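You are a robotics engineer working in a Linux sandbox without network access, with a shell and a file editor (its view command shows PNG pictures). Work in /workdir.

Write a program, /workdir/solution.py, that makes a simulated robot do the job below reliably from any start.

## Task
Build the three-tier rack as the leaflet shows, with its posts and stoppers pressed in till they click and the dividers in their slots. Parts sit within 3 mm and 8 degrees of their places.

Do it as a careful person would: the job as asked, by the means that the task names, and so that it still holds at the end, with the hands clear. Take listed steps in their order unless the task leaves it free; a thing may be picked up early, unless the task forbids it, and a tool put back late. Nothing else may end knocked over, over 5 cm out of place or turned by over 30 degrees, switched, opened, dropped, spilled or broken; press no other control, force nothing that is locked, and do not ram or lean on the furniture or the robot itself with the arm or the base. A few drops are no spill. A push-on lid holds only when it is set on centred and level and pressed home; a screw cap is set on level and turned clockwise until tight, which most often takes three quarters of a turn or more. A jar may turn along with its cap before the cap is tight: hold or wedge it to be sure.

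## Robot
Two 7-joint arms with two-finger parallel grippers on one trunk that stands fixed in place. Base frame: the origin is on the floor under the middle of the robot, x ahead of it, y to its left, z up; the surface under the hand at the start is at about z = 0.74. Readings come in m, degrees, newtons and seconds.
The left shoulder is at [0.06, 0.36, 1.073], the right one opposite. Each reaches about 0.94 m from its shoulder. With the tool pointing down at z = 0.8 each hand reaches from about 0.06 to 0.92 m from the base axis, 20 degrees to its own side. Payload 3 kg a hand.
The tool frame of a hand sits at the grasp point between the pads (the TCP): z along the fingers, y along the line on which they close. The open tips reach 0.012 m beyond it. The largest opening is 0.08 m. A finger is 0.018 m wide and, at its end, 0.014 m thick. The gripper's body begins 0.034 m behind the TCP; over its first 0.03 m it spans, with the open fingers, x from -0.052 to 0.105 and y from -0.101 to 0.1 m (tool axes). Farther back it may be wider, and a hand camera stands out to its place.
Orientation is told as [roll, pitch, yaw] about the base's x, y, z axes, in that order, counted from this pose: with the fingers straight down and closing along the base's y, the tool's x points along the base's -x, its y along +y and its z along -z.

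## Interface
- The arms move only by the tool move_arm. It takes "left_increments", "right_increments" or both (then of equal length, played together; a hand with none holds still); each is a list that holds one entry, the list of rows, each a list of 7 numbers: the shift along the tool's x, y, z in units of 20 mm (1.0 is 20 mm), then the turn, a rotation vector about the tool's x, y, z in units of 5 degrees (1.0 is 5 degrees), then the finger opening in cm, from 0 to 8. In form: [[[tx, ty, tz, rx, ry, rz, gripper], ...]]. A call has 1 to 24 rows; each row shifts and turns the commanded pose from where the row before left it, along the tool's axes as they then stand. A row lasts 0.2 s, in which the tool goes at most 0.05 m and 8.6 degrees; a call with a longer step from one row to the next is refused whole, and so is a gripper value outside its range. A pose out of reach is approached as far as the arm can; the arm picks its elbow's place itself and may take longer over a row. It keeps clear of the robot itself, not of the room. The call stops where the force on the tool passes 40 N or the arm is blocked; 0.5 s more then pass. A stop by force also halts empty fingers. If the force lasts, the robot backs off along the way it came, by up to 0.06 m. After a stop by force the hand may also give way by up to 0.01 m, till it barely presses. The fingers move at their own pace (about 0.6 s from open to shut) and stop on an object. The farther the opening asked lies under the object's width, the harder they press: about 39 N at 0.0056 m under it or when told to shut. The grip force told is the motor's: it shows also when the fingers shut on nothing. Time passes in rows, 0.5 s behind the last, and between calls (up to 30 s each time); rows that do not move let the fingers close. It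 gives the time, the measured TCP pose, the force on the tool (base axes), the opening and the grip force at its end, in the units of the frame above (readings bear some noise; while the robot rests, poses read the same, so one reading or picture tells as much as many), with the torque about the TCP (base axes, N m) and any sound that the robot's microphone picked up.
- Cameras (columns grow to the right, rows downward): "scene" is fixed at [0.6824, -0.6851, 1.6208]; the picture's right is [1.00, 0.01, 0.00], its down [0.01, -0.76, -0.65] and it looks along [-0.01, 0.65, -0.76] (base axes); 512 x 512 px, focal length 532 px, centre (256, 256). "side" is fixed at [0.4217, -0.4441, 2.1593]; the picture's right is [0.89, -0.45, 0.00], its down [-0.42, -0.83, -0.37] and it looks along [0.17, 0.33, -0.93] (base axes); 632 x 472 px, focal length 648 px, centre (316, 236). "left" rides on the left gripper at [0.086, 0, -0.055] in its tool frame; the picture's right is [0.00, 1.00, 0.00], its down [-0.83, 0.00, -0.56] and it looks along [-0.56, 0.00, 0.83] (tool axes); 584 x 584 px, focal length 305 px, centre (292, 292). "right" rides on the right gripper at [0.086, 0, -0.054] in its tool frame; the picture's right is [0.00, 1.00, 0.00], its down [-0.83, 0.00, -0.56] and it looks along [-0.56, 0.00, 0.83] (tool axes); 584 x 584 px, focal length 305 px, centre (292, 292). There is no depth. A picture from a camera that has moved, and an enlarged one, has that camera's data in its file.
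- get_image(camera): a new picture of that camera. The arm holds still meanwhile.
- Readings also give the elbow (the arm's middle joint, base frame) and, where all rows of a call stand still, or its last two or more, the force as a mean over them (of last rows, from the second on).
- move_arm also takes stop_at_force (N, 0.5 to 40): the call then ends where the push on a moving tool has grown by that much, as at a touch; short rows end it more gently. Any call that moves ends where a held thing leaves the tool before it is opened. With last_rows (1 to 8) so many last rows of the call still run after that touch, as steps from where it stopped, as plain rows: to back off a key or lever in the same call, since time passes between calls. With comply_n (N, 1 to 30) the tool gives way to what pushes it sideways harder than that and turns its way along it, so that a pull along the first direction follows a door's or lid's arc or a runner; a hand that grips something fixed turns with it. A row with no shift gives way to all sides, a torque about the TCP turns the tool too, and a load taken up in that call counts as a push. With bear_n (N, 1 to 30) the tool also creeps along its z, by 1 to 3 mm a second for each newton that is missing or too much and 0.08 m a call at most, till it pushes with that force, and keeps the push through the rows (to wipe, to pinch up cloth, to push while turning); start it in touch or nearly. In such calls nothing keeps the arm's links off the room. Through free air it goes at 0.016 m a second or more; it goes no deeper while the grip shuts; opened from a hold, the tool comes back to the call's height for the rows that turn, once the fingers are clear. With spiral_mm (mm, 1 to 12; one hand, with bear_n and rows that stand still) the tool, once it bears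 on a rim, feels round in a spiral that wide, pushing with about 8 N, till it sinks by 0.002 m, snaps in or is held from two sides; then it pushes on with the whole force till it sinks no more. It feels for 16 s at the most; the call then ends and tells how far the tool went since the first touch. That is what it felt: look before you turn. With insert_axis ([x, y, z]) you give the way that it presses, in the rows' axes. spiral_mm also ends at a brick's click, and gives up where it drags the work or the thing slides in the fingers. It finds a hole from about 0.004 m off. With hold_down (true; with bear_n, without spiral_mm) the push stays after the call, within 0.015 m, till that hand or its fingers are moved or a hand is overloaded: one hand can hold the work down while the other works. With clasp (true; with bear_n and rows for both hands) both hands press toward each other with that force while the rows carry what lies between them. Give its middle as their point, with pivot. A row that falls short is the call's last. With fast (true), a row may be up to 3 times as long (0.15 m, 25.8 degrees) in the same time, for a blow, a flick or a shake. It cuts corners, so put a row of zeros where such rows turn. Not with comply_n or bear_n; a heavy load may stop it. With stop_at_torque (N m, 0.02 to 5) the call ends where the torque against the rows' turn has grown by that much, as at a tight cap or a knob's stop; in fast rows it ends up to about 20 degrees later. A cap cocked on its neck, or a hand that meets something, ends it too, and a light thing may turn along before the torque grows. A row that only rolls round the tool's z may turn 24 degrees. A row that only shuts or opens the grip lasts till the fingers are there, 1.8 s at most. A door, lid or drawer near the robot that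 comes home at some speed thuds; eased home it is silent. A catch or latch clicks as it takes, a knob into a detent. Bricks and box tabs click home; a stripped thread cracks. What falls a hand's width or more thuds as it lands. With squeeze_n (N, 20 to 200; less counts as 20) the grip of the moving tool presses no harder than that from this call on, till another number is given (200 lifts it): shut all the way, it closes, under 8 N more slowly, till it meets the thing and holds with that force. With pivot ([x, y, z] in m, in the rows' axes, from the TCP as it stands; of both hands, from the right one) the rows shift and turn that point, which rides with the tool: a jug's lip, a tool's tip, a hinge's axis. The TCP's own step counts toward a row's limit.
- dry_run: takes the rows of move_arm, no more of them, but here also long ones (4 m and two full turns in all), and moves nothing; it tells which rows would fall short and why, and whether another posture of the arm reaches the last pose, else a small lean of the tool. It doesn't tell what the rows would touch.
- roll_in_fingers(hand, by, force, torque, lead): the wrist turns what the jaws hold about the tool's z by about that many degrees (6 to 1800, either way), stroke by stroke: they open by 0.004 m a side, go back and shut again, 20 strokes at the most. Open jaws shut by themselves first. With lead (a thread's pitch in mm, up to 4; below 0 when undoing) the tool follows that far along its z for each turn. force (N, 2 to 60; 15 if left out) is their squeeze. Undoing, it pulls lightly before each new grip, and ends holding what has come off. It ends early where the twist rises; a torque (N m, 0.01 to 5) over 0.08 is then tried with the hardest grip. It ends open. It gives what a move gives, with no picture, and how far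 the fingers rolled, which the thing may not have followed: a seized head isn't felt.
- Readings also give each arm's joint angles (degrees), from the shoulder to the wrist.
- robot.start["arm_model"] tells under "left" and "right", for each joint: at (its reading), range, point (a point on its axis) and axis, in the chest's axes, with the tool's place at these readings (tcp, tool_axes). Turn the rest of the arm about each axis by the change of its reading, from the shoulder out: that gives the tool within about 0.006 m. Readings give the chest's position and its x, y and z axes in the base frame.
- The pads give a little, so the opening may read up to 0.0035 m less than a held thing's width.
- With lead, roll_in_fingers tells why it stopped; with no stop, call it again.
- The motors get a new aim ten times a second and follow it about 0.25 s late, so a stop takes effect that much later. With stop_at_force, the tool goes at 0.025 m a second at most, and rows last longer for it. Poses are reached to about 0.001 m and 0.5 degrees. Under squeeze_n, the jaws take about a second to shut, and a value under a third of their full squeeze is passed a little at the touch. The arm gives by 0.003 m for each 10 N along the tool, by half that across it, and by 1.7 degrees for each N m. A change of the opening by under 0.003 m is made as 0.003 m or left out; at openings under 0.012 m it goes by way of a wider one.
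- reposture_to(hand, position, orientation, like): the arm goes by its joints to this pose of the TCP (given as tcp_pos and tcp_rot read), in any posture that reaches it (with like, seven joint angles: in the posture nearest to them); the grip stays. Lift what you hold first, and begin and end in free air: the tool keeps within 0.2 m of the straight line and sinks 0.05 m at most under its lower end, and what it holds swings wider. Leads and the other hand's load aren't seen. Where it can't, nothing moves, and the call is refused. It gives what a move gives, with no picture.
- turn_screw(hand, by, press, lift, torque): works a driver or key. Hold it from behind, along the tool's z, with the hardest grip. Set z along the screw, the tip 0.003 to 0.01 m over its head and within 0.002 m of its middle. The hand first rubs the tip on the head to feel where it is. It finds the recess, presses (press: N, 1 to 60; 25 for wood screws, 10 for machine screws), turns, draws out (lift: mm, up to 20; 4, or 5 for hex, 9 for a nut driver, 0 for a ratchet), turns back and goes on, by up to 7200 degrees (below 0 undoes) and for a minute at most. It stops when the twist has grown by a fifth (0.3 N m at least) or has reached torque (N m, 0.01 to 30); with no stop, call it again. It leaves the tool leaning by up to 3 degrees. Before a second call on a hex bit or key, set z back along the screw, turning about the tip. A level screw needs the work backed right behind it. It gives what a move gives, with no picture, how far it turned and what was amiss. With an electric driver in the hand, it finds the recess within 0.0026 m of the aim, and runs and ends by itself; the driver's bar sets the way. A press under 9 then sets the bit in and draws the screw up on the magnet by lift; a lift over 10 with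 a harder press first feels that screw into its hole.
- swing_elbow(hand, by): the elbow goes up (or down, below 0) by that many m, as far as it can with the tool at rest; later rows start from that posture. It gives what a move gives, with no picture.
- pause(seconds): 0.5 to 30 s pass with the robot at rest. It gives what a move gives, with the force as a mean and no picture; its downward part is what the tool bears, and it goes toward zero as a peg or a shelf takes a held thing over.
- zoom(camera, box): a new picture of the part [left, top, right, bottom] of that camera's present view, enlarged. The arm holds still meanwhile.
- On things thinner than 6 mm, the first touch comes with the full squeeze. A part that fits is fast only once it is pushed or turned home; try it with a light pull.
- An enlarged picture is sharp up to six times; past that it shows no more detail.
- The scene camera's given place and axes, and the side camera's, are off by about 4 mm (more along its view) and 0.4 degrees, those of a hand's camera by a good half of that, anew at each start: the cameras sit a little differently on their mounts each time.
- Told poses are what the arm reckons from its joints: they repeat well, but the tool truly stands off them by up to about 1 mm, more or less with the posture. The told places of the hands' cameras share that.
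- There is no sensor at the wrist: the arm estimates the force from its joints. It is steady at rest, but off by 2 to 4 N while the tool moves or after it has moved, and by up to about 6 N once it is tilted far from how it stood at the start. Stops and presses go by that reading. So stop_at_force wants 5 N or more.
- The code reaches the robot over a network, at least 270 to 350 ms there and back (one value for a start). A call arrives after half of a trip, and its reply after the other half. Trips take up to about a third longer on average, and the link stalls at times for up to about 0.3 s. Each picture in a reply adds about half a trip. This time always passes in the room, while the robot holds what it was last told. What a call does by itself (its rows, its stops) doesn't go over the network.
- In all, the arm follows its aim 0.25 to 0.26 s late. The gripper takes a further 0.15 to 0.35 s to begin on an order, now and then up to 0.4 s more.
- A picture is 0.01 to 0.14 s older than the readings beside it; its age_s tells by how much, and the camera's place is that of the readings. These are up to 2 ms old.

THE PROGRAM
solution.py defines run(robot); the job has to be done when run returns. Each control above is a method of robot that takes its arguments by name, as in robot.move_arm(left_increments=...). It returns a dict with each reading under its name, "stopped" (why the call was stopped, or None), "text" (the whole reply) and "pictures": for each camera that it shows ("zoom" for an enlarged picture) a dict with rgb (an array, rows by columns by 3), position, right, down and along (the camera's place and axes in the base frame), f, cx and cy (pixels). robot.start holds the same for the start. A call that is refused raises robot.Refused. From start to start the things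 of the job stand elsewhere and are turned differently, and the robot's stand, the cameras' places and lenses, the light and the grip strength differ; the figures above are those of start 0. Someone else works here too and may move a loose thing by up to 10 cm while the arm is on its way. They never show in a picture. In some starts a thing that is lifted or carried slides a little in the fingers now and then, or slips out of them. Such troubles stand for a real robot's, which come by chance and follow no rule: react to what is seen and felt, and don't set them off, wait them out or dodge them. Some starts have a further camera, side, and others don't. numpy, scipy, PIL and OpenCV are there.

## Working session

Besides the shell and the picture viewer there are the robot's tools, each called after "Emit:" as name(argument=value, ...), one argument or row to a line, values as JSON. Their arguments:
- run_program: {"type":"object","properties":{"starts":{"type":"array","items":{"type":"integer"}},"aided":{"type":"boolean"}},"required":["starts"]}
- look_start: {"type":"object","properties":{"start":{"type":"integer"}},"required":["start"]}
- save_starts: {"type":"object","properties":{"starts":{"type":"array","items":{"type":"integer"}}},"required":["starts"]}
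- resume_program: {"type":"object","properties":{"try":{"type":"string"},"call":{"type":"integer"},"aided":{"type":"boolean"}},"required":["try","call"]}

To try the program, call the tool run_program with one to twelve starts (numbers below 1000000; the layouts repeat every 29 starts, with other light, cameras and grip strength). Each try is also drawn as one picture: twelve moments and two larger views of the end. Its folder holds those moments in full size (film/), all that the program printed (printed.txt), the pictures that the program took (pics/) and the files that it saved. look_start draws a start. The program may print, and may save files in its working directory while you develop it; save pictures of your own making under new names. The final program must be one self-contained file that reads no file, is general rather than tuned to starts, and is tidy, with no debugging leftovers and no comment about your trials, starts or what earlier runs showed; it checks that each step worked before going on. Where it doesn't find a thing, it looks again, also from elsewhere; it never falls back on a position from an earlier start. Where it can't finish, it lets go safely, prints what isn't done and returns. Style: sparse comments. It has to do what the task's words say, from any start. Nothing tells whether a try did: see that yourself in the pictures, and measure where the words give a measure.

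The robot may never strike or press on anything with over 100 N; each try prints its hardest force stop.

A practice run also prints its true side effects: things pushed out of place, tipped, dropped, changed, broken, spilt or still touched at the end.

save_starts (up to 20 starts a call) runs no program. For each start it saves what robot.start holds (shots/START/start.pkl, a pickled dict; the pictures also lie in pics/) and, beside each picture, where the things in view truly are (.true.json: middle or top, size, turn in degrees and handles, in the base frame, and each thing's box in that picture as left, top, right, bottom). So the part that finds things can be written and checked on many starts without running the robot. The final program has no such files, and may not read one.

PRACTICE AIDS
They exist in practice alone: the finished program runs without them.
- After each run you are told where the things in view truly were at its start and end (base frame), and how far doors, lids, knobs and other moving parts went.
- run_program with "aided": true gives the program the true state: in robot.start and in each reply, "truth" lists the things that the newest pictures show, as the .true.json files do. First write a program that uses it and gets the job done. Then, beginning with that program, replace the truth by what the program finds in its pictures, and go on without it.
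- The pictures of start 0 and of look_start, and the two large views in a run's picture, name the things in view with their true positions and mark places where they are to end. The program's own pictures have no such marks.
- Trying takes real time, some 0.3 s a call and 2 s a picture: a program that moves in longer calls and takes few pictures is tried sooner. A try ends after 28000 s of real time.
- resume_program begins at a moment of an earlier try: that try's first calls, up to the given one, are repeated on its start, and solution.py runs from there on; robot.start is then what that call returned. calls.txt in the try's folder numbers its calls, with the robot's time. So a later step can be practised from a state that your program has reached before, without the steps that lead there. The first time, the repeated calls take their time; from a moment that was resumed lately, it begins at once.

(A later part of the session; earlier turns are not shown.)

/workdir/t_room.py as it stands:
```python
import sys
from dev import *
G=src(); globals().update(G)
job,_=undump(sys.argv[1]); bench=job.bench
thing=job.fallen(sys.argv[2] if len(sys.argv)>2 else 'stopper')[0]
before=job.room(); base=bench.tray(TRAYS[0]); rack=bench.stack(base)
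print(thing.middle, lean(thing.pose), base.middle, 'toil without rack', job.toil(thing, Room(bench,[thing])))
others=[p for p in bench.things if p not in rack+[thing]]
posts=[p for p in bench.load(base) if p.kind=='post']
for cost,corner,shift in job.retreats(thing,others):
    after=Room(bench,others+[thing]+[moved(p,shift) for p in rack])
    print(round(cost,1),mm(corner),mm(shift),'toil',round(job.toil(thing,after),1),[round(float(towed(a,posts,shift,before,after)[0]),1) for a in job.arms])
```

```bash
cd /workdir && ls runs/048_start238/ | head -30; timeout 500 python3 t_room.py runs/048_start238/trouble1013.pkl divider 2>&1 | tail -40
```

```text
calls.txt
film
film.png
insp012.pkl
insp017.pkl
insp021.pkl
insp023.pkl
insp025.pkl
insp027.pkl
insp032.pkl
insp036.pkl
insp038.pkl
insp040.pkl
insp042.pkl
insp044.pkl
insp050.pkl
job0035.pkl
job0257.pkl
job0336.pkl
job0420.pkl
job0465.pkl
job0510.pkl
job0545.pkl
job0647.pkl
job0720.pkl
job0760.pkl
job0802.pkl
job0834.pkl
job0875.pkl
job1013.pkl
[ 0.692  -0.1651  0.7509] 90.0 [ 0.7285 -0.0406  0.7692] toil without rack 0.4937380700358922
```

```bash
cd /workdir && cat t_room.py && sed -n 130,905p src/60_job.py | grep -v '  #D$' | sed -n 1,420p
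```

```text
import sys
from dev import *
G=src(); globals().update(G)
job,_=undump(sys.argv[1]); bench=job.bench
thing=job.fallen(sys.argv[2] if len(sys.argv)>2 else 'stopper')[0]
before=job.room(); base=bench.tray(TRAYS[0]); rack=bench.stack(base)
print(thing.middle, lean(thing.pose), base.middle, 'toil without rack', job.toil(thing, Room(bench,[thing])))
others=[p for p in bench.things if p not in rack+[thing]]
posts=[p for p in bench.load(base) if p.kind=='post']
for cost,corner,shift in job.retreats(thing,others):
    after=Room(bench,others+[thing]+[moved(p,shift) for p in rack])
    print(round(cost,1),mm(corner),mm(shift),'toil',round(job.toil(thing,after),1),[round(float(towed(a,posts,shift,before,after)[0]),1) for a in job.arms])
                spots = bench.doubts[:len(visited) % 2] + spots

    def hunt(self, kind):
        """Looks farther afield if a part of this kind is still missing."""
        for xs, ys in (((-0.02, 0.26), (0, 0.45, -0.45)), ((0.04, 0.17), (0.16, -0.16, 0.36, -0.36))):
            if self.bench.missing(kind):
                self.search([apply(self.bench.kit.pose, (x, y, 0))[:2] for y in ys for x in xs])
        if self.bench.missing(kind):
            raise GiveUp(f'a {kind} is not to be found')

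    def review(self):
        """Checks from above that the loose things are where they were, and looks for those that are not."""
        bench = self.bench
        shots = [self.look(self.left if y > 0 else self.right, apply(bench.kit.pose, (0.1, y, 0)), *view, 0.33)
                 for y in (0.25, -0.25, -0.01) for view in VIEWS[:2]]
        gone = [thing for thing in bench.loose(*COUNTS) if not bench.confirm(shots, thing)]
        for thing in gone:
            if bench.load(thing):
                self.find_rack()
            else:
                bench.things.remove(thing)
        self.search([thing.middle[:2] for thing in gone])

    def find_rack(self):
        self.bench.find_rack(self.look_round(*self.bench.top_tier().middle[:2]))

    def lose(self, thing):
        for part in self.bench.stack(thing):
            self.bench.things.remove(part)
        self.search([thing.middle[:2]])

    def confirm(self, arm, thing):
        shot = arm.shot()
        there = self.bench.confirm([shot], thing)
        if not there:
            if self.bench.load(thing):
                self.find_rack()
            else:
                self.lose(thing)
            raise Trouble(f'the {thing} is not where it was')

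    def choose(self, things, ways, goals, before=None, after=None):
        """The best plan for taking one of these things to one of these goals, if there is any."""
        before, best = before or self.room(), None
        for thing in things:
            later = after or (self.room(thing) if thing.kind == 'tray' else before)
            for arm in self.arms:
                extra = 0.0
                if thing.kind == 'post' and thing.upright:
                    # Posts beside the rack go first. The right arm reaches only the nearest, so they are kept for it.
                    extra = (4 * ramp(self.bench.from_rack(thing), 0.05, 0.08) + (arm is self.right)
                             + 20 * max(arm.sign * (other.middle - thing.middle)[1] for other in things))
                limit = best.cost if best else np.inf
                best = planned(arm, thing, ways, goals, before, later, None, limit, extra) or best
        return best

    def grasp(self, plan):
        arm, thing = plan.arm, plan.thing
        above = 0.06 if thing.kind == 'tray' else 0.045
        for _ in range(3):
            arm.opening = 0.05 if thing.upright and thing.kind not in RADIUS else 0.08
            self.travel(arm, self.hover(arm, plan.pick, above))
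            self.confirm(arm, thing)
            plan = planned(arm, thing, plan.ways, plan.goals, self.room(), self.room(thing), plan.pick)
            if plan is None:
                raise Trouble(f'the {thing} does not lie as it seemed')
            if arm.miss(self.hover(arm, plan.pick, above)) < 0.015:
                break
        thing.failed.append(plan.pick)
        arm.opening = plan.opening
        self.travel(arm, raised(arm.stance, -0.003))
        self.travel(arm, raised(plan.pick, above - 0.003))
        arm.settle(raised(plan.pick, above - 0.012))
        if arm.line(plan.pick, 0.005, stop_at_force=10) and arm.miss(plan.pick) > 4 * MM:
            raise Trouble(f'the fingers met something on the way to the {thing}')
        edgewise = thing.kind == 'divider' and not thing.upright
        if edgewise:
            arm.lower(0.003, 6, 0.001)
            arm.ease()
        arm.grip(0.0)
        narrowest, widest = (0.033, 0.0415) if edgewise else WIDTH[thing.kind]
        if not narrowest < arm.width < widest:
            raise Trouble(f'the fingers missed the {thing}')
        thing.failed.clear()
        arm.origin = thing.pose
        aside = apply(inverse(arm.tool), plan.pick[:3]) * (1, 0, 1)
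        if thing.kind in RADIUS and arm.width < 0.024:
            thing.pose = squared(thing, plan.pick[3])
        self.bench.move(thing, arm.tool @ pose(aside) @ inverse(frames(plan.pick)[0]) @ thing.pose)
        arm.take(thing, plan.opening)

    def pick(self, plan):
        """Lifts a part. If it slides at once, it is let down again to be taken anew."""
        arm = plan.arm
        self.grasp(plan)
        try:
            arm.lift(0.03, 0.008)
        except Trouble:
            if arm.held:
                arm.lower(0.03, 7, 0.003)
                arm.ease()
                arm.release(arm.clearance)
                self.bench.move(plan.thing, arm.origin)
            raise
        return arm

    def hover(self, arm, pick, height):
        """The stance above a grip at which the fingers can stand open."""
        room = self.room()
        tips = apply(frames(pick)[0], finger_cloud(arm.opening))
        return raised(pick, max(height, room.sunk(room.snug, tips) + 0.005))

    def watch(self, arm, point):
        """Brings the free hand to where its camera sees the other hand's work from the side."""
        helper, room = arm.other, self.room()
        helper.opening = 0.08
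        stances = [helper.aimed(point, yaw, slope - 56, distance) for yaw in range(0, 360, 15)
                   for slope in (20, 30, 40) for distance in (0.26, 0.32, 0.4, 0.5, 0.6)]
        stances = np.vstack([helper.stance, helper.unwound(np.array(stances))])
        cameras = frames(stances) @ helper.mount
        sight = point - cameras[:, :3, 3]
        distance = np.linalg.norm(sight, axis=1)
        costs = (0.5 * helper.strain(stances) + 4 * distance + 4 * (1 - np.abs(unit(sight) @ arm.tool[:3, 1]))
                 + np.minimum(np.abs(stances - helper.stance) @ LIKENESS / 6, 0.5)
                 + 5 * arm.hides(point + 0.012 * np.vstack([np.eye(3), -np.eye(3)]), cameras[:, :3, 3]))
        if self.bench.leaflet and arm.held.colour == 'white':
            # A white part shows badly against the leaflet.
            back = inverse(self.bench.leaflet.pose)
            costs += 0.7 * np.isfinite(LEAFLET.entry(apply(back, point), unit(sight) @ back[:3, :3].T))
        costs[(unit(sight) * cameras[:, :3, 2]).sum(1) < 0.95] = np.inf
        for k in np.argsort(costs)[:np.isfinite(costs).sum()]:
            if (helper.gap(stances[k]) > 0.03 and room.in_sight(cameras[k, :3, 3], point)
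                    and room.sunk(room.wide, apply(frames(stances[k])[0], hand_cloud(0.08))) < -LIFT
                    and room.sunk(room.broad, helper.forearm(stances[k])[0]) < -0.08):
                way = self.way(helper, stances[k], room)
                if helper.gap(np.vstack(way)) > 0.01:
                    if k:
                        self.fly(helper, way)
                    return True
        return False

    def inspect(self, arm, tier, point, watched):
        """Measures how the held part lies in the fingers, and where the tier stands."""
        thing, bench = arm.held, self.bench
        shots = [arm.shot()]
        if watched:
            shots.append(arm.other.shot(point, 0.16 if thing.kind in RADIUS else 0.3))
        play = spread((4, 0.2, 4), (0.1, 8, 0.1)) if thing.kind == 'divider' else spread((4, 0.6, 4), (1.5, 8, 1.5))
        former, results = tier.pose, []
        for tipped, slid in SLIPS[thing.kind]:
            thing.pose = pose(-slid * MM * UP) @ arm.tool @ pose(turn=spin([0, tipped * DEG, 0])) @ arm.hold
            for shot in shots:
                shot.drift = np.eye(4)
            groups = [Loose([thing], arm.tool, play), Loose(bench.stack(tier), former, spread((4, 4, 0), (0, 0, 2)))]
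            drifts = {shot: spread(1.5, 0.2) for shot in shots}
            quality = fit(shots, bench.scene, groups, (10, 6, 3, 2, 2), drifts, faint=True)
            results.append((quality[thing][1], thing.pose, quality[tier][1], tier.pose))
            bench.move(tier, former)
            if quality[thing][1] > 0.85:
                break
        share, thing.pose, tier_share, frame = max(results, key=lambda result: result[0] + 0.3 * result[2])
        if tier_share < 0.35:
            self.find_rack()
            raise Trouble(f'the {tier} is not where it was')
        if share < 0.25:
            raise Trouble(f'the {thing} does not lie in the fingers as expected')
        bench.move_rack(tier, frame)
        arm.take(thing, arm.clearance)

    def aim(self, arm, goals):
        _, stance, goal = setting(arm, arm.hold, arm.clearance, goals, self.room(), arm.stance[3], slack=SLACK)
        if goal is None:
            raise Trouble(f'the {arm.held} cannot be set down as it is held')
        return stance, goal

    def lay(self, arm, goals):
        """Sets the held part down on the table."""
        thing = arm.held
        stance, goal = self.aim(arm, goals)
        self.travel(arm, raised(stance, 0.025))
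        arm.settle(raised(stance, 0.018))
        arm.line(raised(stance, -0.003), 0.003, stop_at_force=7)
        arm.ease()
        arm.release(arm.clearance)
        self.bench.move(thing, goal)
        thing.laid.append(thing.middle)
        arm.lift(0.035)
        self.travel(arm, raised(stance, 0.05))
        arm.opening = 0.08
        self.travel(arm, raised(stance, 0.06))
        self.confirm(arm, thing)

    def draw_in(self, arm):
        """Carries a part low to behind the holders, from where it would not roll off the table."""
        room, cloud, best = self.room(), hand_cloud(arm.opening, arm.held, arm.hold), (np.inf, None)
        for x, y, kept in itertools.product((0.13, 0.17), np.arange(-0.34, 0.35, 0.04), (0, 1)):
            stance = np.append(apply(self.bench.kit.pose, (x, y, 0))[:2], arm.stance[2:] * (1, 1, 1, kept))
            stance[2] += max(room.sunk(room.wide, carried(stance, cloud)[0]) + LIFT, 0)
            cost = arm.strain(stance, 0.1)[0] + 10 * np.linalg.norm((stance - arm.stance)[:3])
            if (cost < best[0] and room.clears(arm, stance).all()
                    and np.vstack(self.way(arm, stance, room))[:, 2].max() < BOARD + 0.11):
                best = cost, stance
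        if best[1] is not None:
            self.travel(arm, best[1])

    def drag(self, arm, thing, press, shift):
        """Slides a part along under the shut fingers."""
        arm.opening = 0.0
        self.travel(arm, raised(press, 0.03))
        arm.settle(raised(press, 0.012))
        arm.line(raised(press, -0.012), 0.002, stop_at_force=7)
        start = raised(arm.stance, -2.5 * MM)
        arm.follow(np.vstack([arm.stance, paced([start, start + np.pad(shift, (0, 3))], 0.005)]), stop_at_force=20)
        self.bench.move(thing, pose((arm.stance - start)[:3] * (1, 1, 0)) @ thing.pose)
        arm.lift(0.04)
        self.lose(thing)

    def slide(self, arm, grip, opening, *shifts):
        """Slides the rack over the board."""
        base = self.bench.tray(TRAYS[0])
        arm.opening = opening
        self.travel(arm, backed(grip, 0.06))
        arm.settle(backed(grip, 0.04))
        if not arm.line(grip, 0.005, stop_at_force=10) or arm.miss(grip) < 4 * MM:
            arm.grip(0.0)
            start = arm.stance
            if arm.width > WIDTH['tray'][0]:
                arm.follow(paced(start + np.pad(shifts, ((1, 0), (0, 3))), 0.004), stop_at_force=15)
            arm.release(opening)
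            self.bench.move(base, pose((arm.stance - start)[:3] * (1, 1, 0)) @ base.pose)
        arm.line(backed(arm.stance, 0.06), 0.01)
        self.find_rack()

    def pass_over(self, giver, goals):
        """The other hand takes a divider by its faces from the hand that holds it by its edges."""
        taker, thing = giver.other, giver.held
        meeting = handover(giver, goals, self.room())
        if meeting is None:
            raise Trouble('the divider cannot be passed to the other hand')
        mine, its, hold = meeting
        self.park(taker)
        self.travel(giver, mine)
        taker.opening = 0.05
        self.fly(taker, self.way(taker, backed(its, 0.16), self.room()))
        taker.settle(backed(its, 0.05))
        thing.pose = giver.tool @ inverse(frames(mine)[0]) @ frames(its)[0] @ hold
        shots = [taker.shot(), giver.shot()]
        group = Loose([thing], giver.tool, spread((4, 1, 3), (3, 6, 2)))
        share = fit(shots, self.bench.scene, [group], (8, 4, 2), {shot: spread(1, 0.2) for shot in shots})[thing][1]
        giver.take(thing, 0.056)
        its = stance_of(thing.pose @ inverse(hold), its[3])
        taker.opening = 0.02
        try:
            taker.settle(backed(its, 0.03))
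            if share < 0.3 or taker.line(its, 0.005, stop_at_force=10) and taker.miss(its) > 4 * MM:
                raise Trouble('the other hand does not get to the divider')
            giver.held = None
            taker.grip(0.0)
            if WIDTH['divider'][0] < taker.width < WIDTH['divider'][1]:
                taker.take(thing, 0.02)
                taker.origin = giver.origin
                giver.release(0.056)
            else:
                taker.release(0.02)
                giver.held = thing
                raise Trouble('the other hand missed the divider')
        finally:
            free = giver if taker.held or taker.dropped else taker
            free.line(backed(free.stance, 0.16))
            self.park(free)
        return taker

    def place(self, arm, goals, tier):
        """Fits the held part to its seat on a tier of the rack."""
        thing = arm.held
        first, goal = self.aim(arm, goals)
        seat, depth = inverse(tier.pose) @ goal, DEPTH[thing.kind]

        def stance(height, offset=(0, 0)):
            return stance_of(tier.pose @ seat @ pose((*offset, height)) @ inverse(arm.hold), first[3])

        def height():
            return thing.pose[2, 3] - (tier.pose @ seat)[2, 3]

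        self.travel(arm, stance(depth + LIFT))
        point = goal[:3, 3] + UP * (depth + LIFT)
        watched = self.watch(arm, point)
        for offset in PECKS:
            for _ in range(0 if offset.any() else 3):
                if arm.miss(stance(depth + LIFT)) > 5 * MM:
                    arm.settle(stance(depth + LIFT))
                self.inspect(arm, tier, point, watched)
                if self.room().crowding(stance(0), 2 * RADIUS.get(thing.kind, 0))[0] > 2 * SLACK:
                    raise Trouble(f'the {thing} has turned in the fingers')
                if arm.miss(stance(depth + LIFT)) < 5 * MM:
                    break
            arm.settle(stance(depth + 0.005, offset))
            arm.line(stance(-0.005, offset), 0.0025, stop_at_force=7)
            if arm.clicked or height() < (PEG / 2 if thing.kind in RADIUS else 3.5 * MM):
                break
            arm.lift(depth + 0.007 - height(), 0.008)
        else:
            raise Trouble(f'the {thing} does not go into its place')
        if thing.kind in RADIUS:
            arm.press()
            if not arm.clicked:
                raise Trouble(f'the {thing} does not click')
        self.leave(arm, tier, tier.pose @ seat)
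        if thing.kind not in RADIUS:
            shots = [arm.shot()] + ([arm.other.shot(point, 0.3)] if watched else [])
            if not self.seated(shots, thing) and not self.seated(self.look_round(*thing.middle[:2]), thing):
                self.lose(thing)
                raise Trouble(f'the {thing} does not sit in its place')

    @staticmethod
    def leave(arm, tier, seat):
        thing = arm.held
        arm.ease()
        arm.release(arm.clearance)
        thing.pose, thing.tray = seat, tier
        arm.lift(0.045, 0.012)

    def press_in(self, thing, tier, seat):
        """Presses home a part that has fallen into its socket, where it may have clicked already."""
        plan = self.choose([thing], grips, None)
        if plan is None:
            raise Trouble(f'the {thing} in the socket is out of reach')
        self.grasp(plan)
        plan.arm.press()
        if not plan.arm.clicked and thing.pose[2, 3] - seat[2, 3] > 3.5 * MM:
            raise Trouble(f'the {thing} does not click')
        self.leave(plan.arm, tier, seat)

    def seated(self, shots, thing):
        """Whether the pictures show a part on its seat."""
        tier, seat, middle = thing.tray, thing.pose, thing.middle
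        groups = [Loose([thing], seat, spread(3, 3)), Loose([tier], tier.pose, spread(0, 0))]
        drifts = {shot: spread(3, 0.3) for shot in shots}
        seen, share = fit(shots, self.bench.scene, groups, (9, 5, 3, 2), drifts, faint=True)[thing]
        shift, turn = np.linalg.norm(thing.middle - middle), Rotation.from_matrix(thing.pose[:3, :3] @ seat[:3, :3].T)
        thing.pose = seat
        return seen > 10 and share > 0.4 and shift < 2.6 * MM and turn.magnitude() < 2.7 * DEG


class Job(Worker):
    """Decides what goes where and when."""

    site = None

    def effort(self, frame):
        """How hard the sockets of a base standing here are to reach, infinite unless all are over the board."""
        sockets = apply(frame, [seat[:3, 3] for seat in PEGS])[:, :2]
        if lean(frame) > 2 or frame[2, 3] > BOARD + 4 * MM or any(self.bench.ground(x, y) != BOARD for x, y in sockets):
            return np.inf
        reach = np.min([np.linalg.norm(sockets - arm.shoulder[:2], axis=1) for arm in self.arms], axis=0)
        return ((np.maximum(reach - 0.76, 0) / 0.08) ** 2).sum()

    def covered(self, frame, size=(0.135, 0.105)):
        return [stopper for stopper in self.bench.loose('stopper')
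                if (np.abs(apply(inverse(frame), stopper.middle)[:2]) < size).all()]

    def toil(self, stopper, room=None):
        """How hard a stopper is to take."""
        plan = self.choose([stopper], seizes, None, room)
        return plan.cost if plan else np.inf

    def places(self, room, xs, ys, yaws):
        """Those of these places on the board where the base has room, each with its effort."""
        for x, y, yaw in itertools.product(xs, ys, yaws):
            frame = self.bench.kit.pose @ flat(x, y, 0, yaw)
            outline = apply(frame, CLOUDS['tray']) * (1, 1, 0) + UP * BOARD
            if room.sunk(room.snug, outline) < MM and np.isfinite(self.effort(frame)):
                yield self.effort(frame) + (room.sunk(room.wide, outline) > 0.02), frame

    def choose_site(self):
        """Where the rack is within reach and clear of the stoppers that cannot be taken yet."""
        bench = self.bench
        base, stoppers = bench.tray(TRAYS[0]), bench.loose('stopper')
        room = Room(bench, [thing for thing in bench.things if thing not in bench.stack(base) + stoppers])
        stuck = {stopper: 2 if np.isfinite(self.toil(stopper, self.room(base))) else 8
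                 for stopper in stoppers if np.isinf(self.toil(stopper))}
        sites = [(effort + 1.5 + 0.7 * len(self.covered(frame)), frame)
                 for effort, frame in self.places(room, (0.1125, 0.125, 0.14, 0.16), np.arange(-8, 9, 2) / 100, [90])]
        best = np.inf, base.pose
        for cost, frame in sorted(sites + [(self.effort(base.pose), base.pose)], key=lambda site: site[0]):
            if cost < best[0]:
                cost += 3 * abs(apply(inverse(bench.kit.pose), frame[:3, 3])[1])
                cost += sum(worth for stopper, worth in stuck.items()
                            if np.isinf(self.toil(stopper, self.finished(frame, [stopper]))))
                best = min(best, (cost, frame), key=lambda site: site[0])
        return best[1]

    def finished(self, site, parts):
        """The room as it will be when only these parts are left to fit."""
        top = site @ flat(0, 0, 2 * TIER)
        rack = [Thing('tray', '', top)] + [Thing('divider', '', top @ seat) for seat in SEATS['divider']]
        return Room(self.bench, rack + parts)

    def spots(self, thing, later):
        """The roomiest level places where a small part may lie from now on."""
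        top, kit = np.maximum(self.room(thing).top, later.top), self.bench.kit.pose
        size = 0.02 if thing.kind == 'stopper' else 0.04
        even = (cv2.dilate(top, disc(size + 0.008)) - top < MM) & (top - cv2.erode(top, disc(0.7 * size)) < MM)
        even &= (top < np.minimum(self.bench.heights([]), HOLDER) + MM) & (cv2.erode(self.bench.bare, disc(0.014)) > 0)
        grid = np.array(list(itertools.product(np.arange(-0.06, 0.23, 0.005), np.arange(-0.35, 0.355, 0.005), [0])))
        holes = POST_HOLES + STOPPER_HOLES + [(x + cm / 100, y) for x, y in DIVIDER_HOLES for cm in range(-6, 7)]
        solid = np.linalg.norm(grid[:, None, :2] - np.array(holes), axis=2).min(1) > 0.021
        spots = apply(kit, grid[solid])
        spots[:, 2] = top[cell_of(spots)]
        spots = spots[even[cell_of(spots)]]
        around = sum(cv2.blur(top, (size, size)) for size in (41, 161))[cell_of(spots)] - 1.5 * spots[:, 2]
        behind, before = [], []
        for spot in spots[np.argsort(around + 0.1 * spots[:, 0])]:
            chosen = before if self.bench.in_front(spot) else behind
            if all(np.linalg.norm(spot - other) > 0.06 for other in chosen):
                chosen.append(spot)
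        return [spot + UP * (RADIUS.get(thing.kind, 0) + MM) for spot in behind[:8] + before[:10]]

    def relay(self, things, sockets, later, below=np.inf):
        """Lays one of these round parts where it goes better to one of the sockets, if that can be done."""
```

```bash
cd /workdir && sed -n 130,905p src/60_job.py | grep -v '  #D$' | sed -n 420,800p
```

```text
        """Lays one of these round parts where it goes better to one of the sockets, if that can be done."""
        kind, goals, easiest = things[0].kind, [], self.choose(things, seizes, None)
        if easiest is None:
            return False
        manners, slant = [(0, 90, 0), (4 * MM, 90, 3)], lean(easiest.thing.pose)
        if slant > 140:
            # A stopper that stands on its head is only tipped so far that it falls on its side.
            manners.append((4 * MM, 112, 5))
        elif kind == 'stopper' and slant > 60:
            manners += [(1.5 * MM, tipped, 1) for tipped in (73, 81, 100, 110) if abs(tipped - slant) < 8]
        for spot, bearing in itertools.product(self.spots(easiest.thing, later), range(-20, 340, 30)):
            ghost = lying(kind, spot, bearing)
            onward = self.choose([ghost], grips, sockets, later, later)
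            cost = min(onward.cost, 7) if onward else 8 + self.toil(ghost, later)
            if cost < below:
                tried = sum(np.linalg.norm(spot - place) < 0.03 for place in easiest.thing.laid)
                cost = 2 * (cost + tried) + 5 * abs(spot[1] - easiest.thing.middle[1]) + 3 * self.bench.in_front(spot)
                goals += [(lying(kind, spot + rise * UP, bearing, tipped).pose, cost + extra)
                          for rise, tipped, extra in manners]
        plan = goals and (self.choose([easiest.thing], seizes, goals) or self.choose(things, seizes, goals))
        if plan:
            self.lay(self.pick(plan), goals)
        return bool(plan)

    def work_free(self, thing):
        """Drags a part that no grip fits one stroke toward where there is more room, if that can be done."""
        room, shell = self.room(thing), CLOUDS[thing.kind]
        core = apply(thing.pose, shell - np.clip(shell - shell.mean(0), -0.003, 0.003))
        around = cv2.blur(room.top, (101, 101)) + cv2.blur(room.wide, (15, 15))
        inside = cv2.erode(self.bench.bare, disc(0.04))
        moves = []
        for bearing in range(0, 360, 15):
            shifts = np.arange(31)[:, None] * 0.005 * flat(0, 0, 0, bearing)[:3, 0]
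            under = room.top[cell_of(core + shifts[:, None])]
            caught = (under > core[:, 2] + 2 * MM).sum(1)
            for k in (4, 6, 9, 14, 22, 30):
                ghost = moved(thing, shifts[k])
                if caught[:k + 1].max() == caught[0] and inside[cell_of(ghost.middle)]:
                    gain = around[cell_of(thing.middle)] - around[cell_of(ghost.middle)]
                    toil = self.toil(ghost, room) + 3 * (np.ptp(under[k]) > 3 * MM)
                    moves.append((min(toil, 10) + k / 30 - 60 * gain, shifts[k]))
        for cost, shift in sorted(moves, key=lambda move: move[0])[:30]:
            if thing.kind in RADIUS:
                # A round part soon rolls out from under the fingers.
                shift = shift * 0.024 / max(np.linalg.norm(np.cross(shift, thing.pose[:3, 2])), 0.024)
            ways = [(*dragged(arm, thing, shift, room), arm) for arm in self.arms]
            _, press, arm = min(ways, key=lambda way: way[0])
            if press is not None and cost < 9:
                self.drag(arm, thing, press, shift)
                return True
        return False

    def retreats(self, thing, others):
        """How the rack can slide away from a part, the best first: a cost, a corner on the way and the whole shift."""
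        bench, lane, found = self.bench, Room(self.bench, others), {}
        base, gap, axes = bench.tray(TRAYS[0]), bench.from_rack(thing), (0, 90, 180, 270)
        outline = apply(base.pose, CLOUDS['tray']) * (1, 1, 0) + UP * BOARD

        def strokes(start, nearest, bearings):
            for bearing in bearings:
                least = nearest
                for length in np.arange(0.01, 0.2, 0.015):
                    end = start + length * (bench.kit.pose @ flat(0, 0, 0, bearing))[:3, 0]
                    later = bench.from_rack(moved(thing, -end))
                    least = min(least, later)
                    if not least or later > 0.13 or lane.sunk(lane.tight, outline + end) > MM:
                        break
                    yield end, least

        for corner, close in [(np.zeros(3), gap), *strokes(np.zeros(3), gap, axes)]:
            for shift, closest in strokes(corner, close, axes if corner.any() else (*range(0, 360, 15), 85, 275)):
                if bench.from_rack(moved(thing, -shift)) > gap + 0.02:
                    cost = (self.effort(pose(shift) @ base.pose) + 100 * (gap - closest) + corner.any()
                            + 12 * (np.linalg.norm(corner) + np.linalg.norm(shift - corner))
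                            + sum(ramp(bench.from_rack(moved(part, -shift)), 0.08, 0.04) for part in others))
                    key = tuple(np.rint(shift / 0.01))
                    if cost < found.get(key, [np.inf])[0]:
                        found[key] = cost, corner, shift
        return sorted(found.values(), key=lambda retreat: retreat[0])

    def give_room(self, thing):
        """Slides the rack aside if it is what keeps the hands from a part. It is held low so that it cannot tip."""
        bench, before = self.bench, self.room()
        base, best = bench.tray(TRAYS[0]), None
        rack, limit = bench.stack(base), 14
        others = [part for part in bench.things if part not in rack + [thing]]
        posts = [part for part in bench.load(base) if part.kind == 'post']
        for cost, corner, shift in self.retreats(thing, others):
            if cost + 1 > limit:
                break
            after = Room(bench, others + [thing] + [moved(part, shift) for part in rack])
            cost += self.toil(thing, after)
            if cost < limit:
                plan = self.choose([base], grips, [(pose(shift) @ base.pose, 0)], before)
                ways = [(0, plan.pick, plan.arm, plan.opening)] if plan else []
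                ways += [(*towed(arm, posts, shift, before, after), arm, 0.04) for arm in self.arms if posts]
                for _, grip, arm, opening in sorted(ways, key=lambda way: way[0])[:1]:
                    if grip is not None:
                        best, limit = (arm, grip, opening, corner, shift), cost
        if best:
            self.slide(*best)
            self.lose(thing)
        return bool(best)

    def unslot(self, thing):
        """Takes out a divider to make room round a part that fell into its tray."""
        bench, tier = self.bench, self.bench.top_tier()
        holes = [goal for hole in bench.free_holes('divider') for goal in alike('divider', hole)]
        if bench.from_rack(thing) or thing.middle[2] < tier.pose[2, 3] or not holes:
            return False
        for divider in sorted(bench.load(tier), key=lambda part: np.linalg.norm(part.middle - thing.middle)):
            plan = divider.kind == 'divider' and self.choose([divider], grips, holes)
            if plan:
                divider.tray = None
                self.lay(self.pick(plan), holes)
                return True
        return False

    def free_one(self, things, attempt=0):
        remedies = [self.give_room, self.work_free, self.unslot][::-1 if attempt % 3 == 2 else 1]
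        return any(remedy(thing) for remedy in remedies for thing in things)

    def fallen(self, kind):
        """The parts of a kind that lie on their side, or only those that lie in the rack if there are any."""
        things = [thing for thing in self.bench.loose(kind) if not thing.upright and kind != 'tray']
        return [thing for thing in things if not self.bench.from_rack(thing)] or things

    def clear_stoppers(self):
        """Moves the stoppers that lie on an edge or that the rack would box in. Gives those that cannot be moved."""
        stoppers, stuck = sorted(self.bench.loose('stopper'), key=self.bench.margin), []
        sockets = [goal for seat in PEGS for goal in alike('stopper', self.site @ flat(0, 0, 2 * TIER) @ seat)]
        boxed = [part for part in self.fallen('divider') + self.fallen('post') if np.isinf(self.toil(part))]
        for stopper in stoppers:
            later = self.toil(stopper, self.finished(self.site, stoppers))
            needed = (np.isinf(later) or self.bench.margin(stopper) < 7 * MM
                      or self.off_site() and stopper in self.covered(self.site)
                      or any(np.linalg.norm(part.middle - stopper.middle) < 0.1 for part in boxed)
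                      or any(stopper in self.covered(tray.pose, (0.09, 0.06)) for tray in self.bench.loose('tray')))
            if needed or later > 2.5 and not stopper.laid and self.toil(stopper) < later - 1:
                others = [other for other in stoppers if other is not stopper]
                if not self.relay([stopper], sockets, self.finished(self.site, others)) and needed:
                    stuck.append(stopper)
        return stuck

    def off_site(self):
        shift = inverse(self.site) @ self.bench.tray(TRAYS[0]).pose
        return np.linalg.norm(shift[:3, 3]) > 0.008 or abs(wrap(heading(shift[:3, 0]), 180)) > 4

    def move_base(self, goals):
        plan = self.choose([self.bench.tray(TRAYS[0])], grips, goals) if goals else None
        if plan:
            self.lay(self.pick(plan), goals)
        return plan is not None

    def make_way(self, stopper):
        """Sets the base aside if it is what keeps the hands from a stopper."""
        bench = self.bench
        base, goals = bench.tray(TRAYS[0]), []
        if np.isfinite(self.toil(stopper)) or np.isinf(self.toil(stopper, self.room(base))):
            return False
        grid = np.arange(0.1, 0.21, 0.0125), np.arange(-12, 13, 2) / 100, (0, 45, 90, 135)
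        places = [(2 + effort / 10, frame) for effort, frame in self.places(self.room(base), *grid)]
        places += [(0, self.site)] * (not self.covered(self.site))
        others = [thing for thing in bench.things if thing not in bench.stack(base)]
        for cost, frame in places:
            cost += self.toil(stopper, Room(bench, others + [Thing('tray', '', frame)]))
            goals += alike('tray', frame, cost) if np.isfinite(cost) else []
        return self.move_base(goals)

    def set_base(self):
        self.site = self.choose_site()
        for _ in range(5):
            stuck = self.clear_stoppers()
            if not any(np.isfinite(self.toil(stopper)) or self.make_way(stopper) for stopper in stuck):
                break
        if self.off_site() and not self.covered(self.site):
            self.move_base(alike('tray', self.site))

    def open_seats(self, kind, tier):
        """The poses of the seats that are still empty, the farthest first."""
        seats = [tier.pose @ seat for seat in SEATS[kind]]
        filled = [part.pose[:3, 3] for part in self.bench.load(tier)]
        seats = [seat for seat in seats if all(np.linalg.norm(place - seat[:3, 3]) > 0.01 for place in filled)]
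        return sorted(seats, key=lambda seat: -np.linalg.norm(seat[:3, 3] - self.left.shoulder))

    def fetch(self, kind, tier, goals):
        """Takes up a part in such a way that it can go to one of the goals."""
        things = self.bench.loose(kind)
        if kind == 'tray':
            things = [thing for thing in things if TRAYS.index(thing.colour) == TRAYS.index(tier.colour) + 1]
        if not things:
            raise Trouble(f'a {kind} has gone out of sight')
        fallen = [thing for thing in self.fallen(kind) if kind != 'stopper' or not self.bench.from_rack(thing)]
        plan = self.choose(fallen, seizes, None) if kind == 'divider' else None
        if plan:
            return self.pick(plan)
        # The dividers next to the rack go first, as it will soon stand in their way.
        nearest = [min(things, key=self.bench.from_rack)] * (kind == 'divider')
        for group in (fallen, nearest, things):
            group = [thing for thing in group if thing.upright or kind != 'divider']
            for _ in range(4 * bool(group)):
                plan = self.choose(group, grips, goals)
                loose = [thing for thing in group if kind in RADIUS and not (plan and thing.upright)]
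                if plan and (plan.cost < 4.5 or plan.thing.upright) or not loose:
                    break
                later = self.room(loose[0] if len(loose) == 1 else None)
                if not self.relay(loose, goals, later, plan.cost - 1 if plan else np.inf):
                    break
            else:
                plan = self.choose(group, grips, goals)
            if plan:
                return self.pick(plan)
        if not self.free_one(self.fallen(kind)):
            any(map(self.give_room, [thing for thing in things if thing.upright]))
        raise Trouble(f'no {kind} can be brought to its place')

    def fill(self, kind, colour):
        """Fits one more part of a kind to the tier of this colour."""
        bench = self.bench
        self.hunt('tray')
        if not bench.loose(kind):
            self.hunt(kind)
        base, tier = bench.tray(TRAYS[0]), bench.tray(colour)
        arm = next((arm for arm in self.arms if arm.held), None)
        if not arm or arm.held is base or arm.held.kind != kind:
            if arm:
                self.put_back(arm)
            for thing, seat in itertools.product(bench.loose(kind), self.open_seats(kind, tier)):
                if kind in RADIUS and (np.abs(thing.pose - seat)[:3, 3] < (4 * MM, 4 * MM, PEG)).all():
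                    return self.press_in(thing, tier, seat)
            if not bench.load(base):
                self.set_base()
            if kind == 'post' and len(self.open_seats(kind, tier)) == len(PEGS):
                # What has got beside the rack meanwhile is out of reach once the posts stand.
                self.review()
            self.site, arm = base.pose, None
            if kind != 'stopper':
                self.clear_stoppers()
            for attempt in range(8):
                if self.choose(self.fallen(kind), seizes, None) or not self.free_one(self.fallen(kind), attempt):
                    break
        seats = self.open_seats(kind, tier)
        order = {'post': 10, 'divider': 2}.get(kind, 0)
        goals = [goal for k, seat in enumerate(seats) for goal in alike(kind, seat, order * k)]
        arm = arm or self.fetch(kind, tier, goals)
        if kind == 'divider' and arm.width > 0.02:
            arm = self.pass_over(arm, goals)
        if kind == 'stopper' and bench.in_front(arm.held.middle):
            self.draw_in(arm)
        return self.place(arm, goals, tier)

    def put_back(self, arm):
        """Sets the held part down where it came from, in its holder, or else on a free spot."""
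        thing = arm.held
        goals = [(arm.origin, 0.0)]
        goals += [goal for hole in self.bench.free_holes(thing.kind) for goal in alike(thing.kind, hole, 2)]
        lowest = thing.middle[2] - apply(thing.pose, CLOUDS[thing.kind])[:, 2].min() - RADIUS.get(thing.kind, 0)
        goals += [(pose(spot + UP * lowest - thing.middle) @ thing.pose, 20) for spot in self.spots(thing, self.room())]
        self.lay(arm, goals)

    def recover(self, afresh):
        """Lifts the hands clear and finds what was dropped. Afresh, it also empties them and checks the table."""
        for arm in self.arms:
            if not arm.held and arm.opening < 0.01:
                arm.release(min(max(arm.clearance, arm.width + 0.012), 0.08))
            room = self.room()
            depth = room.sunk(room.wide, apply(arm.tool, hand_cloud(arm.opening, arm.held, arm.hold))) + LIFT
            if depth > 0:
                arm.follow(paced([arm.stance, raised(arm.stance, min(depth, 0.04))], 0.01))
        for arm in self.arms:
            thing, arm.dropped = arm.dropped, None
            if thing:
                self.lose(thing)
            if arm.held and afresh:
                self.put_back(arm)
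        if afresh and self.bench.kit:
            self.review()

    def persist(self, step, *arguments):
        for attempt in range(9):
            try:
                if attempt:
                    self.recover(attempt % 3 == 0)
                return step(*arguments)
            except (Trouble, ValueError) as trouble:
                reason = trouble
                print(f'Trying again, as {trouble}.')
        raise GiveUp(reason)

    def unfinished(self):
        return [(kind, colour) for kind, colour in STEPS
                if self.bench.tray(colour) is None or self.open_seats(kind, self.bench.tray(colour))]

    def build(self):
        self.persist(self.survey)
        for _ in range(40):
            if not self.unfinished():
                return
            self.persist(self.fill, *self.unfinished()[0])
        raise GiveUp('the parts do not stay in place')

    def withdraw(self):
        """Sets down whatever is still held, and takes the hands away."""
        for arm, attempt in itertools.product(self.arms, range(3)):
            try:
                if arm.held and attempt < 2:
                    self.put_back(arm)
                elif arm.held:
                    arm.lower(arm.stance[2] - TABLE, 7, 0.005)
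                if arm.opening < 0.01:
                    arm.release(min(arm.width + 0.012, 0.08))
                self.park(arm)
            except Trouble as trouble:
                print(f'While clearing up, {trouble}.')


def run(robot):
    #F job = Job(robot)
    try:
        job.build()
        print('The rack is built.')
    except GiveUp as reason:
        missing = ', '.join(f'a {kind} on the {colour} tray' for kind, colour in job.unfinished())
        print(f'The rack is not finished, as {reason}. Still missing: {missing}.')
    job.withdraw()
```

```bash
cd /workdir && grep -v '^      t' runs/048_start238/log.txt | tail -90 | cut -c1-200; grep -n "def from_rack" -A8 src/30_bench.py; grep -n "def free_holes" -A14 src/30_bench.py; grep -n "def admit" -A25 src/30_bench.py
```

```text
work free yellow divider 24 [(7.0, [144.9, -38.8]), (7.5, [106.3, -28.5]), (8.3, [67.6, -18.1]), (8.3, [14.1, -14.1]), (8.3, [26.0, -15.0]), (8.3, [-14.1, -14.1]), (8.4, [17.3, -10.0]), (8.5, [43.5, -
   drag left (0.6569 -0.1745 0.7828 -165.0 0.0 38.0) [-14.1, -14.1, 0.0]
search [ 0.6775 -0.1811] {'tray': 0, 'post': 0, 'divider': 1, 'stopper': 0}
   confirm white stopper 0.93 moved [-0.4, 0.1, -0.3] lean 87 turn -3.6
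   stray divider 2660 [ 0.6858 -0.1694  0.769 ] [124.0, 60.0, 68.0] 0.87 [ 0.692  -0.1651  0.7509] lean 95
   picture v048_search
   found yellow divider [ 0.692  -0.1651  0.7509] lean 90
give room yellow divider None
work free yellow divider 19 [(5.9, [144.9, -38.8]), (6.5, [106.3, -28.5]), (7.2, [14.1, -14.1]), (7.3, [67.6, -18.1]), (7.3, [26.0, -15.0]), (7.4, [17.3, -10.0]), (7.5, [43.5, -11.6]), (7.6, [29.0, -7
STEP divider teal [ 0.7292 -0.0709  0.9632]
pick yellow divider at [ 0.6266 -0.3865  0.7687] right cost 1.04 (0.6266 -0.3865 0.7807 0.4 -0.0 -0.0)
   confirm yellow divider 0.91 moved [-0.1, 0.2, -0.1] lean 0 turn 0.3
   picture v049_at_divider
   grip (0.6265 -0.3863 0.7806 0.8 -0.0 -0.0) 0.020 cost 1.06
   aim (0.7292 -0.0709 0.9956 1.1 0.0 0.0) 0.2
   watch 272 cost 2.21 (0.7277 0.1267 1.1341 -90.0 0.0 -36.0)
   inspect [('yellow divider', 271, 0.97), ('teal tray', 694, 0.97)] held [0.0, -0.0, -1.1, -0.1, 0.1, 0.0] tier [-0.8, 0.2, -0.0, -0.0, -0.0, -0.1] drift [-0.0, 0.4, -0.0, 0.1, -0.1, -0.0] [-0.3, 0.1
   picture v050_insp_divider
   down to 0.5 mm, aside [0.9, 0.1]
   seated yellow divider 287 0.98 [0.2, 0.0, 1.1, 0.4, 0.1, -0.3]
   picture v051_done_divider
give room yellow divider None
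work free yellow divider 19 [(5.9, [144.9, -38.8]), (6.4, [106.3, -28.5]), (7.2, [14.1, -14.1]), (7.2, [67.6, -18.1]), (7.2, [26.0, -15.0]), (7.3, [17.3, -10.0]), (7.4, [43.5, -11.6]), (7.5, [29.0, -7
STEP divider teal [ 0.7279 -0.0096  0.9632]
give room yellow divider None
work free yellow divider 19 [(5.9, [144.9, -38.8]), (6.4, [106.3, -28.5]), (7.2, [14.1, -14.1]), (7.2, [67.6, -18.1]), (7.2, [26.0, -15.0]), (7.3, [17.3, -10.0]), (7.4, [43.5, -11.6]), (7.5, [29.0, -7
TROUBLE no divider can be brought to its place 
give room yellow divider None
work free yellow divider 19 [(5.9, [144.9, -38.8]), (6.4, [106.3, -28.5]), (7.2, [14.1, -14.1]), (7.2, [67.6, -18.1]), (7.2, [26.0, -15.0]), (7.3, [17.3, -10.0]), (7.4, [43.5, -11.6]), (7.5, [29.0, -7
STEP divider teal [ 0.7279 -0.0096  0.9632]
give room yellow divider None
work free yellow divider 19 [(5.9, [144.9, -38.8]), (6.4, [106.3, -28.5]), (7.2, [14.1, -14.1]), (7.2, [67.6, -18.1]), (7.2, [26.0, -15.0]), (7.3, [17.3, -10.0]), (7.4, [43.5, -11.6]), (7.5, [29.0, -7
TROUBLE no divider can be brought to its place 
give room yellow divider None
work free yellow divider 19 [(5.9, [144.9, -38.8]), (6.4, [106.3, -28.5]), (7.2, [14.1, -14.1]), (7.2, [67.6, -18.1]), (7.2, [26.0, -15.0]), (7.3, [17.3, -10.0]), (7.4, [43.5, -11.6]), (7.5, [29.0, -7
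STEP divider teal [ 0.7279 -0.0096  0.9632]
give room yellow divider None
work free yellow divider 19 [(5.9, [144.9, -38.8]), (6.4, [106.3, -28.5]), (7.2, [14.1, -14.1]), (7.2, [67.6, -18.1]), (7.2, [26.0, -15.0]), (7.3, [17.3, -10.0]), (7.4, [43.5, -11.6]), (7.5, [29.0, -7
TROUBLE no divider can be brought to its place 
   picture v052_review
   confirm lavender tray 0.84 moved [-0.4, 1.2, -0.0] lean 0 turn 0.1
   confirm white stopper 0.84 moved [-0.0, 0.1, -0.1] lean 90 turn 0.3
   confirm white stopper 0.91 moved [0.0, 0.2, -0.1] lean 90 turn -0.5
   confirm white stopper 0.86 moved [-0.1, 0.2, -0.1] lean 90 turn -0.0
   confirm white stopper 0.86 moved [0.1, -0.1, -0.4] lean 89 turn -1.8
   confirm yellow divider 0.81 moved [0.3, -0.4, 0.1] lean 90 turn -143.2
give room yellow divider None
work free yellow divider 19 [(6.3, [144.9, -38.8]), (6.8, [106.3, -28.5]), (7.6, [14.1, -14.1]), (7.6, [67.6, -18.1]), (7.6, [26.0, -15.0]), (7.7, [17.3, -10.0]), (7.8, [43.5, -11.6]), (7.9, [29.0, -7
STEP divider teal [ 0.7274 -0.0084  0.9631]
give room yellow divider None
work free yellow divider 19 [(6.3, [144.9, -38.8]), (6.8, [106.3, -28.5]), (7.6, [14.1, -14.1]), (7.6, [67.6, -18.1]), (7.6, [26.0, -15.0]), (7.7, [17.3, -10.0]), (7.8, [43.5, -11.6]), (7.9, [29.0, -7
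TROUBLE no divider can be brought to its place 
give room yellow divider None
work free yellow divider 19 [(6.3, [144.9, -38.8]), (6.8, [106.3, -28.5]), (7.6, [14.1, -14.1]), (7.6, [67.6, -18.1]), (7.6, [26.0, -15.0]), (7.7, [17.3, -10.0]), (7.8, [43.5, -11.6]), (7.9, [29.0, -7
STEP divider teal [ 0.7274 -0.0084  0.9631]
give room yellow divider None
work free yellow divider 19 [(6.3, [144.9, -38.8]), (6.8, [106.3, -28.5]), (7.6, [14.1, -14.1]), (7.6, [67.6, -18.1]), (7.6, [26.0, -15.0]), (7.7, [17.3, -10.0]), (7.8, [43.5, -11.6]), (7.9, [29.0, -7
TROUBLE no divider can be brought to its place 
give room yellow divider None
work free yellow divider 19 [(6.3, [144.9, -38.8]), (6.8, [106.3, -28.5]), (7.6, [14.1, -14.1]), (7.6, [67.6, -18.1]), (7.6, [26.0, -15.0]), (7.7, [17.3, -10.0]), (7.8, [43.5, -11.6]), (7.9, [29.0, -7
STEP divider teal [ 0.7274 -0.0084  0.9631]
give room yellow divider None
work free yellow divider 19 [(6.3, [144.9, -38.8]), (6.8, [106.3, -28.5]), (7.6, [14.1, -14.1]), (7.6, [67.6, -18.1]), (7.6, [26.0, -15.0]), (7.7, [17.3, -10.0]), (7.8, [43.5, -11.6]), (7.9, [29.0, -7
TROUBLE no divider can be brought to its place 
   picture v053_review
   confirm lavender tray 0.84 moved [0.2, -0.2, -0.2] lean 0 turn -0.1
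   confirm white stopper 0.86 moved [0.1, -0.0, -0.2] lean 90 turn 0.1
   confirm white stopper 0.90 moved [-0.1, -0.1, -0.0] lean 89 turn 0.2
   confirm white stopper 0.85 moved [0.1, -0.1, 0.0] lean 89 turn -0.0
   confirm white stopper 0.87 moved [0.2, -0.0, 0.0] lean 89 turn 1.7
   confirm yellow divider 0.80 moved [-0.2, -0.1, -0.2] lean 90 turn 37.4
give room yellow divider None
work free yellow divider 19 [(6.2, [144.9, -38.8]), (6.7, [106.3, -28.5]), (7.5, [14.1, -14.1]), (7.5, [67.6, -18.1]), (7.5, [26.0, -15.0]), (7.6, [17.3, -10.0]), (7.7, [43.5, -11.6]), (7.7, [29.0, -7
STEP divider teal [ 0.7276 -0.0085  0.9629]
give room yellow divider None
work free yellow divider 19 [(6.2, [144.9, -38.8]), (6.7, [106.3, -28.5]), (7.5, [14.1, -14.1]), (7.5, [67.6, -18.1]), (7.5, [26.0, -15.0]), (7.6, [17.3, -10.0]), (7.7, [43.5, -11.6]), (7.7, [29.0, -7
TROUBLE no divider can be brought to its place 
give room yellow divider None
work free yellow divider 19 [(6.2, [144.9, -38.8]), (6.7, [106.3, -28.5]), (7.5, [14.1, -14.1]), (7.5, [67.6, -18.1]), (7.5, [26.0, -15.0]), (7.6, [17.3, -10.0]), (7.7, [43.5, -11.6]), (7.7, [29.0, -7
STEP divider teal [ 0.7276 -0.0085  0.9629]
give room yellow divider None
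work free yellow divider 19 [(6.2, [144.9, -38.8]), (6.7, [106.3, -28.5]), (7.5, [14.1, -14.1]), (7.5, [67.6, -18.1]), (7.5, [26.0, -15.0]), (7.6, [17.3, -10.0]), (7.7, [43.5, -11.6]), (7.7, [29.0, -7
TROUBLE no divider can be brought to its place 
give room yellow divider None
work free yellow divider 19 [(6.2, [144.9, -38.8]), (6.7, [106.3, -28.5]), (7.5, [14.1, -14.1]), (7.5, [67.6, -18.1]), (7.5, [26.0, -15.0]), (7.6, [17.3, -10.0]), (7.7, [43.5, -11.6]), (7.7, [29.0, -7
STEP divider teal [ 0.7276 -0.0085  0.9629]
give room yellow divider None
work free yellow divider 19 [(6.2, [144.9, -38.8]), (6.7, [106.3, -28.5]), (7.5, [14.1, -14.1]), (7.5, [67.6, -18.1]), (7.5, [26.0, -15.0]), (7.6, [17.3, -10.0]), (7.7, [43.5, -11.6]), (7.7, [29.0, -7
TROUBLE no divider can be brought to its place 
GIVEUP no divider can be brought to its place
181:    def from_rack(self, thing):
182-        x, y, _ = np.abs(apply(inverse(self.tray(TRAYS[0]).pose), thing.middle))
183-        return np.linalg.norm(np.maximum(np.subtract((x, y), SOCKETS[-1]), 0))
184-
185-    def in_front(self, point):
186-        """Whether no holder stands between a point and the table's near edge."""
187-        return apply(inverse(self.kit.pose), point)[0] < 0.115
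188-
189-    def heights(self, things):
291:    def free_holes(self, kind):
292-        """The poses in which a part of this kind could stand in its holder."""
293-        level = 0.0 if kind == 'divider' else HOLDER - PEG - BOARD
294-        holes = {'post': POST_HOLES, 'divider': DIVIDER_HOLES, 'stopper': STOPPER_HOLES}.get(kind, [])
295-        return [frame for frame in (self.kit.pose @ flat(x, y, level) for x, y in holes)
296-                if not self.taken(*frame[:2, 3], kind)]
297-
298-    def find_standing(self, shots):
299-        if self.missing('divider'):
300-            image = chart(shots, 'yellow', (HOLDER + 0.005, BOARD + 0.037))
301-            for x, y, yaw in peaks(image, 0.115, 0.003, 0.008, 60, 6, 0.25):
302-                if self.missing('divider') and not self.taken(x, y, 'divider'):
303-                    self.admit(shots, [Thing('divider', 'yellow', flat(x, y, BOARD, yaw))], 0.4)
304-        if self.missing('post'):
305-            image = chart(shots, 'white', (0.79, 0.805, 0.82, 0.835))
229:    def admit(self, shots, guesses, least, **freedom):
230-        thing, score = self.best_of(shots, guesses, **freedom)
231-        if score > least and not self.taken(*thing.middle[:2], thing.kind) and not self.buried(thing, []):
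232-            self.things.append(thing)
233-
234-    def buried(self, thing, others):
235-        return thing.middle[2] < cv2.erode(self.heights(others), disc(0.004))[cell_of(thing.middle)] - 4 * MM
236-
237-    def confirm(self, shots, thing):
238-        """Corrects the pose of a loose thing. Tells whether it is still there, or too hidden to say otherwise."""
239-        guesses, freedom = [Thing(thing.kind, thing.colour, thing.pose)], {}
240-        if thing.kind in RADIUS and not thing.upright:
241-            bearings = heading(-thing.pose[:3, 2]) + np.arange(0, 360, 60 if thing.kind == 'stopper' else 180)
242-            guesses += [lying(thing.kind, thing.middle, bearing, tipped) for bearing in bearings
243-                        for tipped in ((90, 73) if thing.kind == 'stopper' else (90,))]
244-            freedom = dict(rise=1, tilt=0.2)
245-        found, score = self.best_of(shots, guesses, thing, **freedom)
246-        note(f'   confirm {thing} {score:.2f} moved', mm(found.middle - thing.middle), 'lean', round(lean(found.pose)), 'turn', round(wrap(heading(found.pose[:3, 1]) - heading(thing.pose[:3, 1])), 1))  #D
247-        if score > 0.45:
248-            self.move(thing, found.pose)
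249-        return score > 0.45 or sum(len(shot.outline(thing, self.scene)[0]) for shot in shots) < 30
250-
251-    def stack(self, thing):
252-        """A thing with all that it carries."""
253-        return [thing] + [upper for part in self.load(thing) for upper in self.stack(part)]
254-
```

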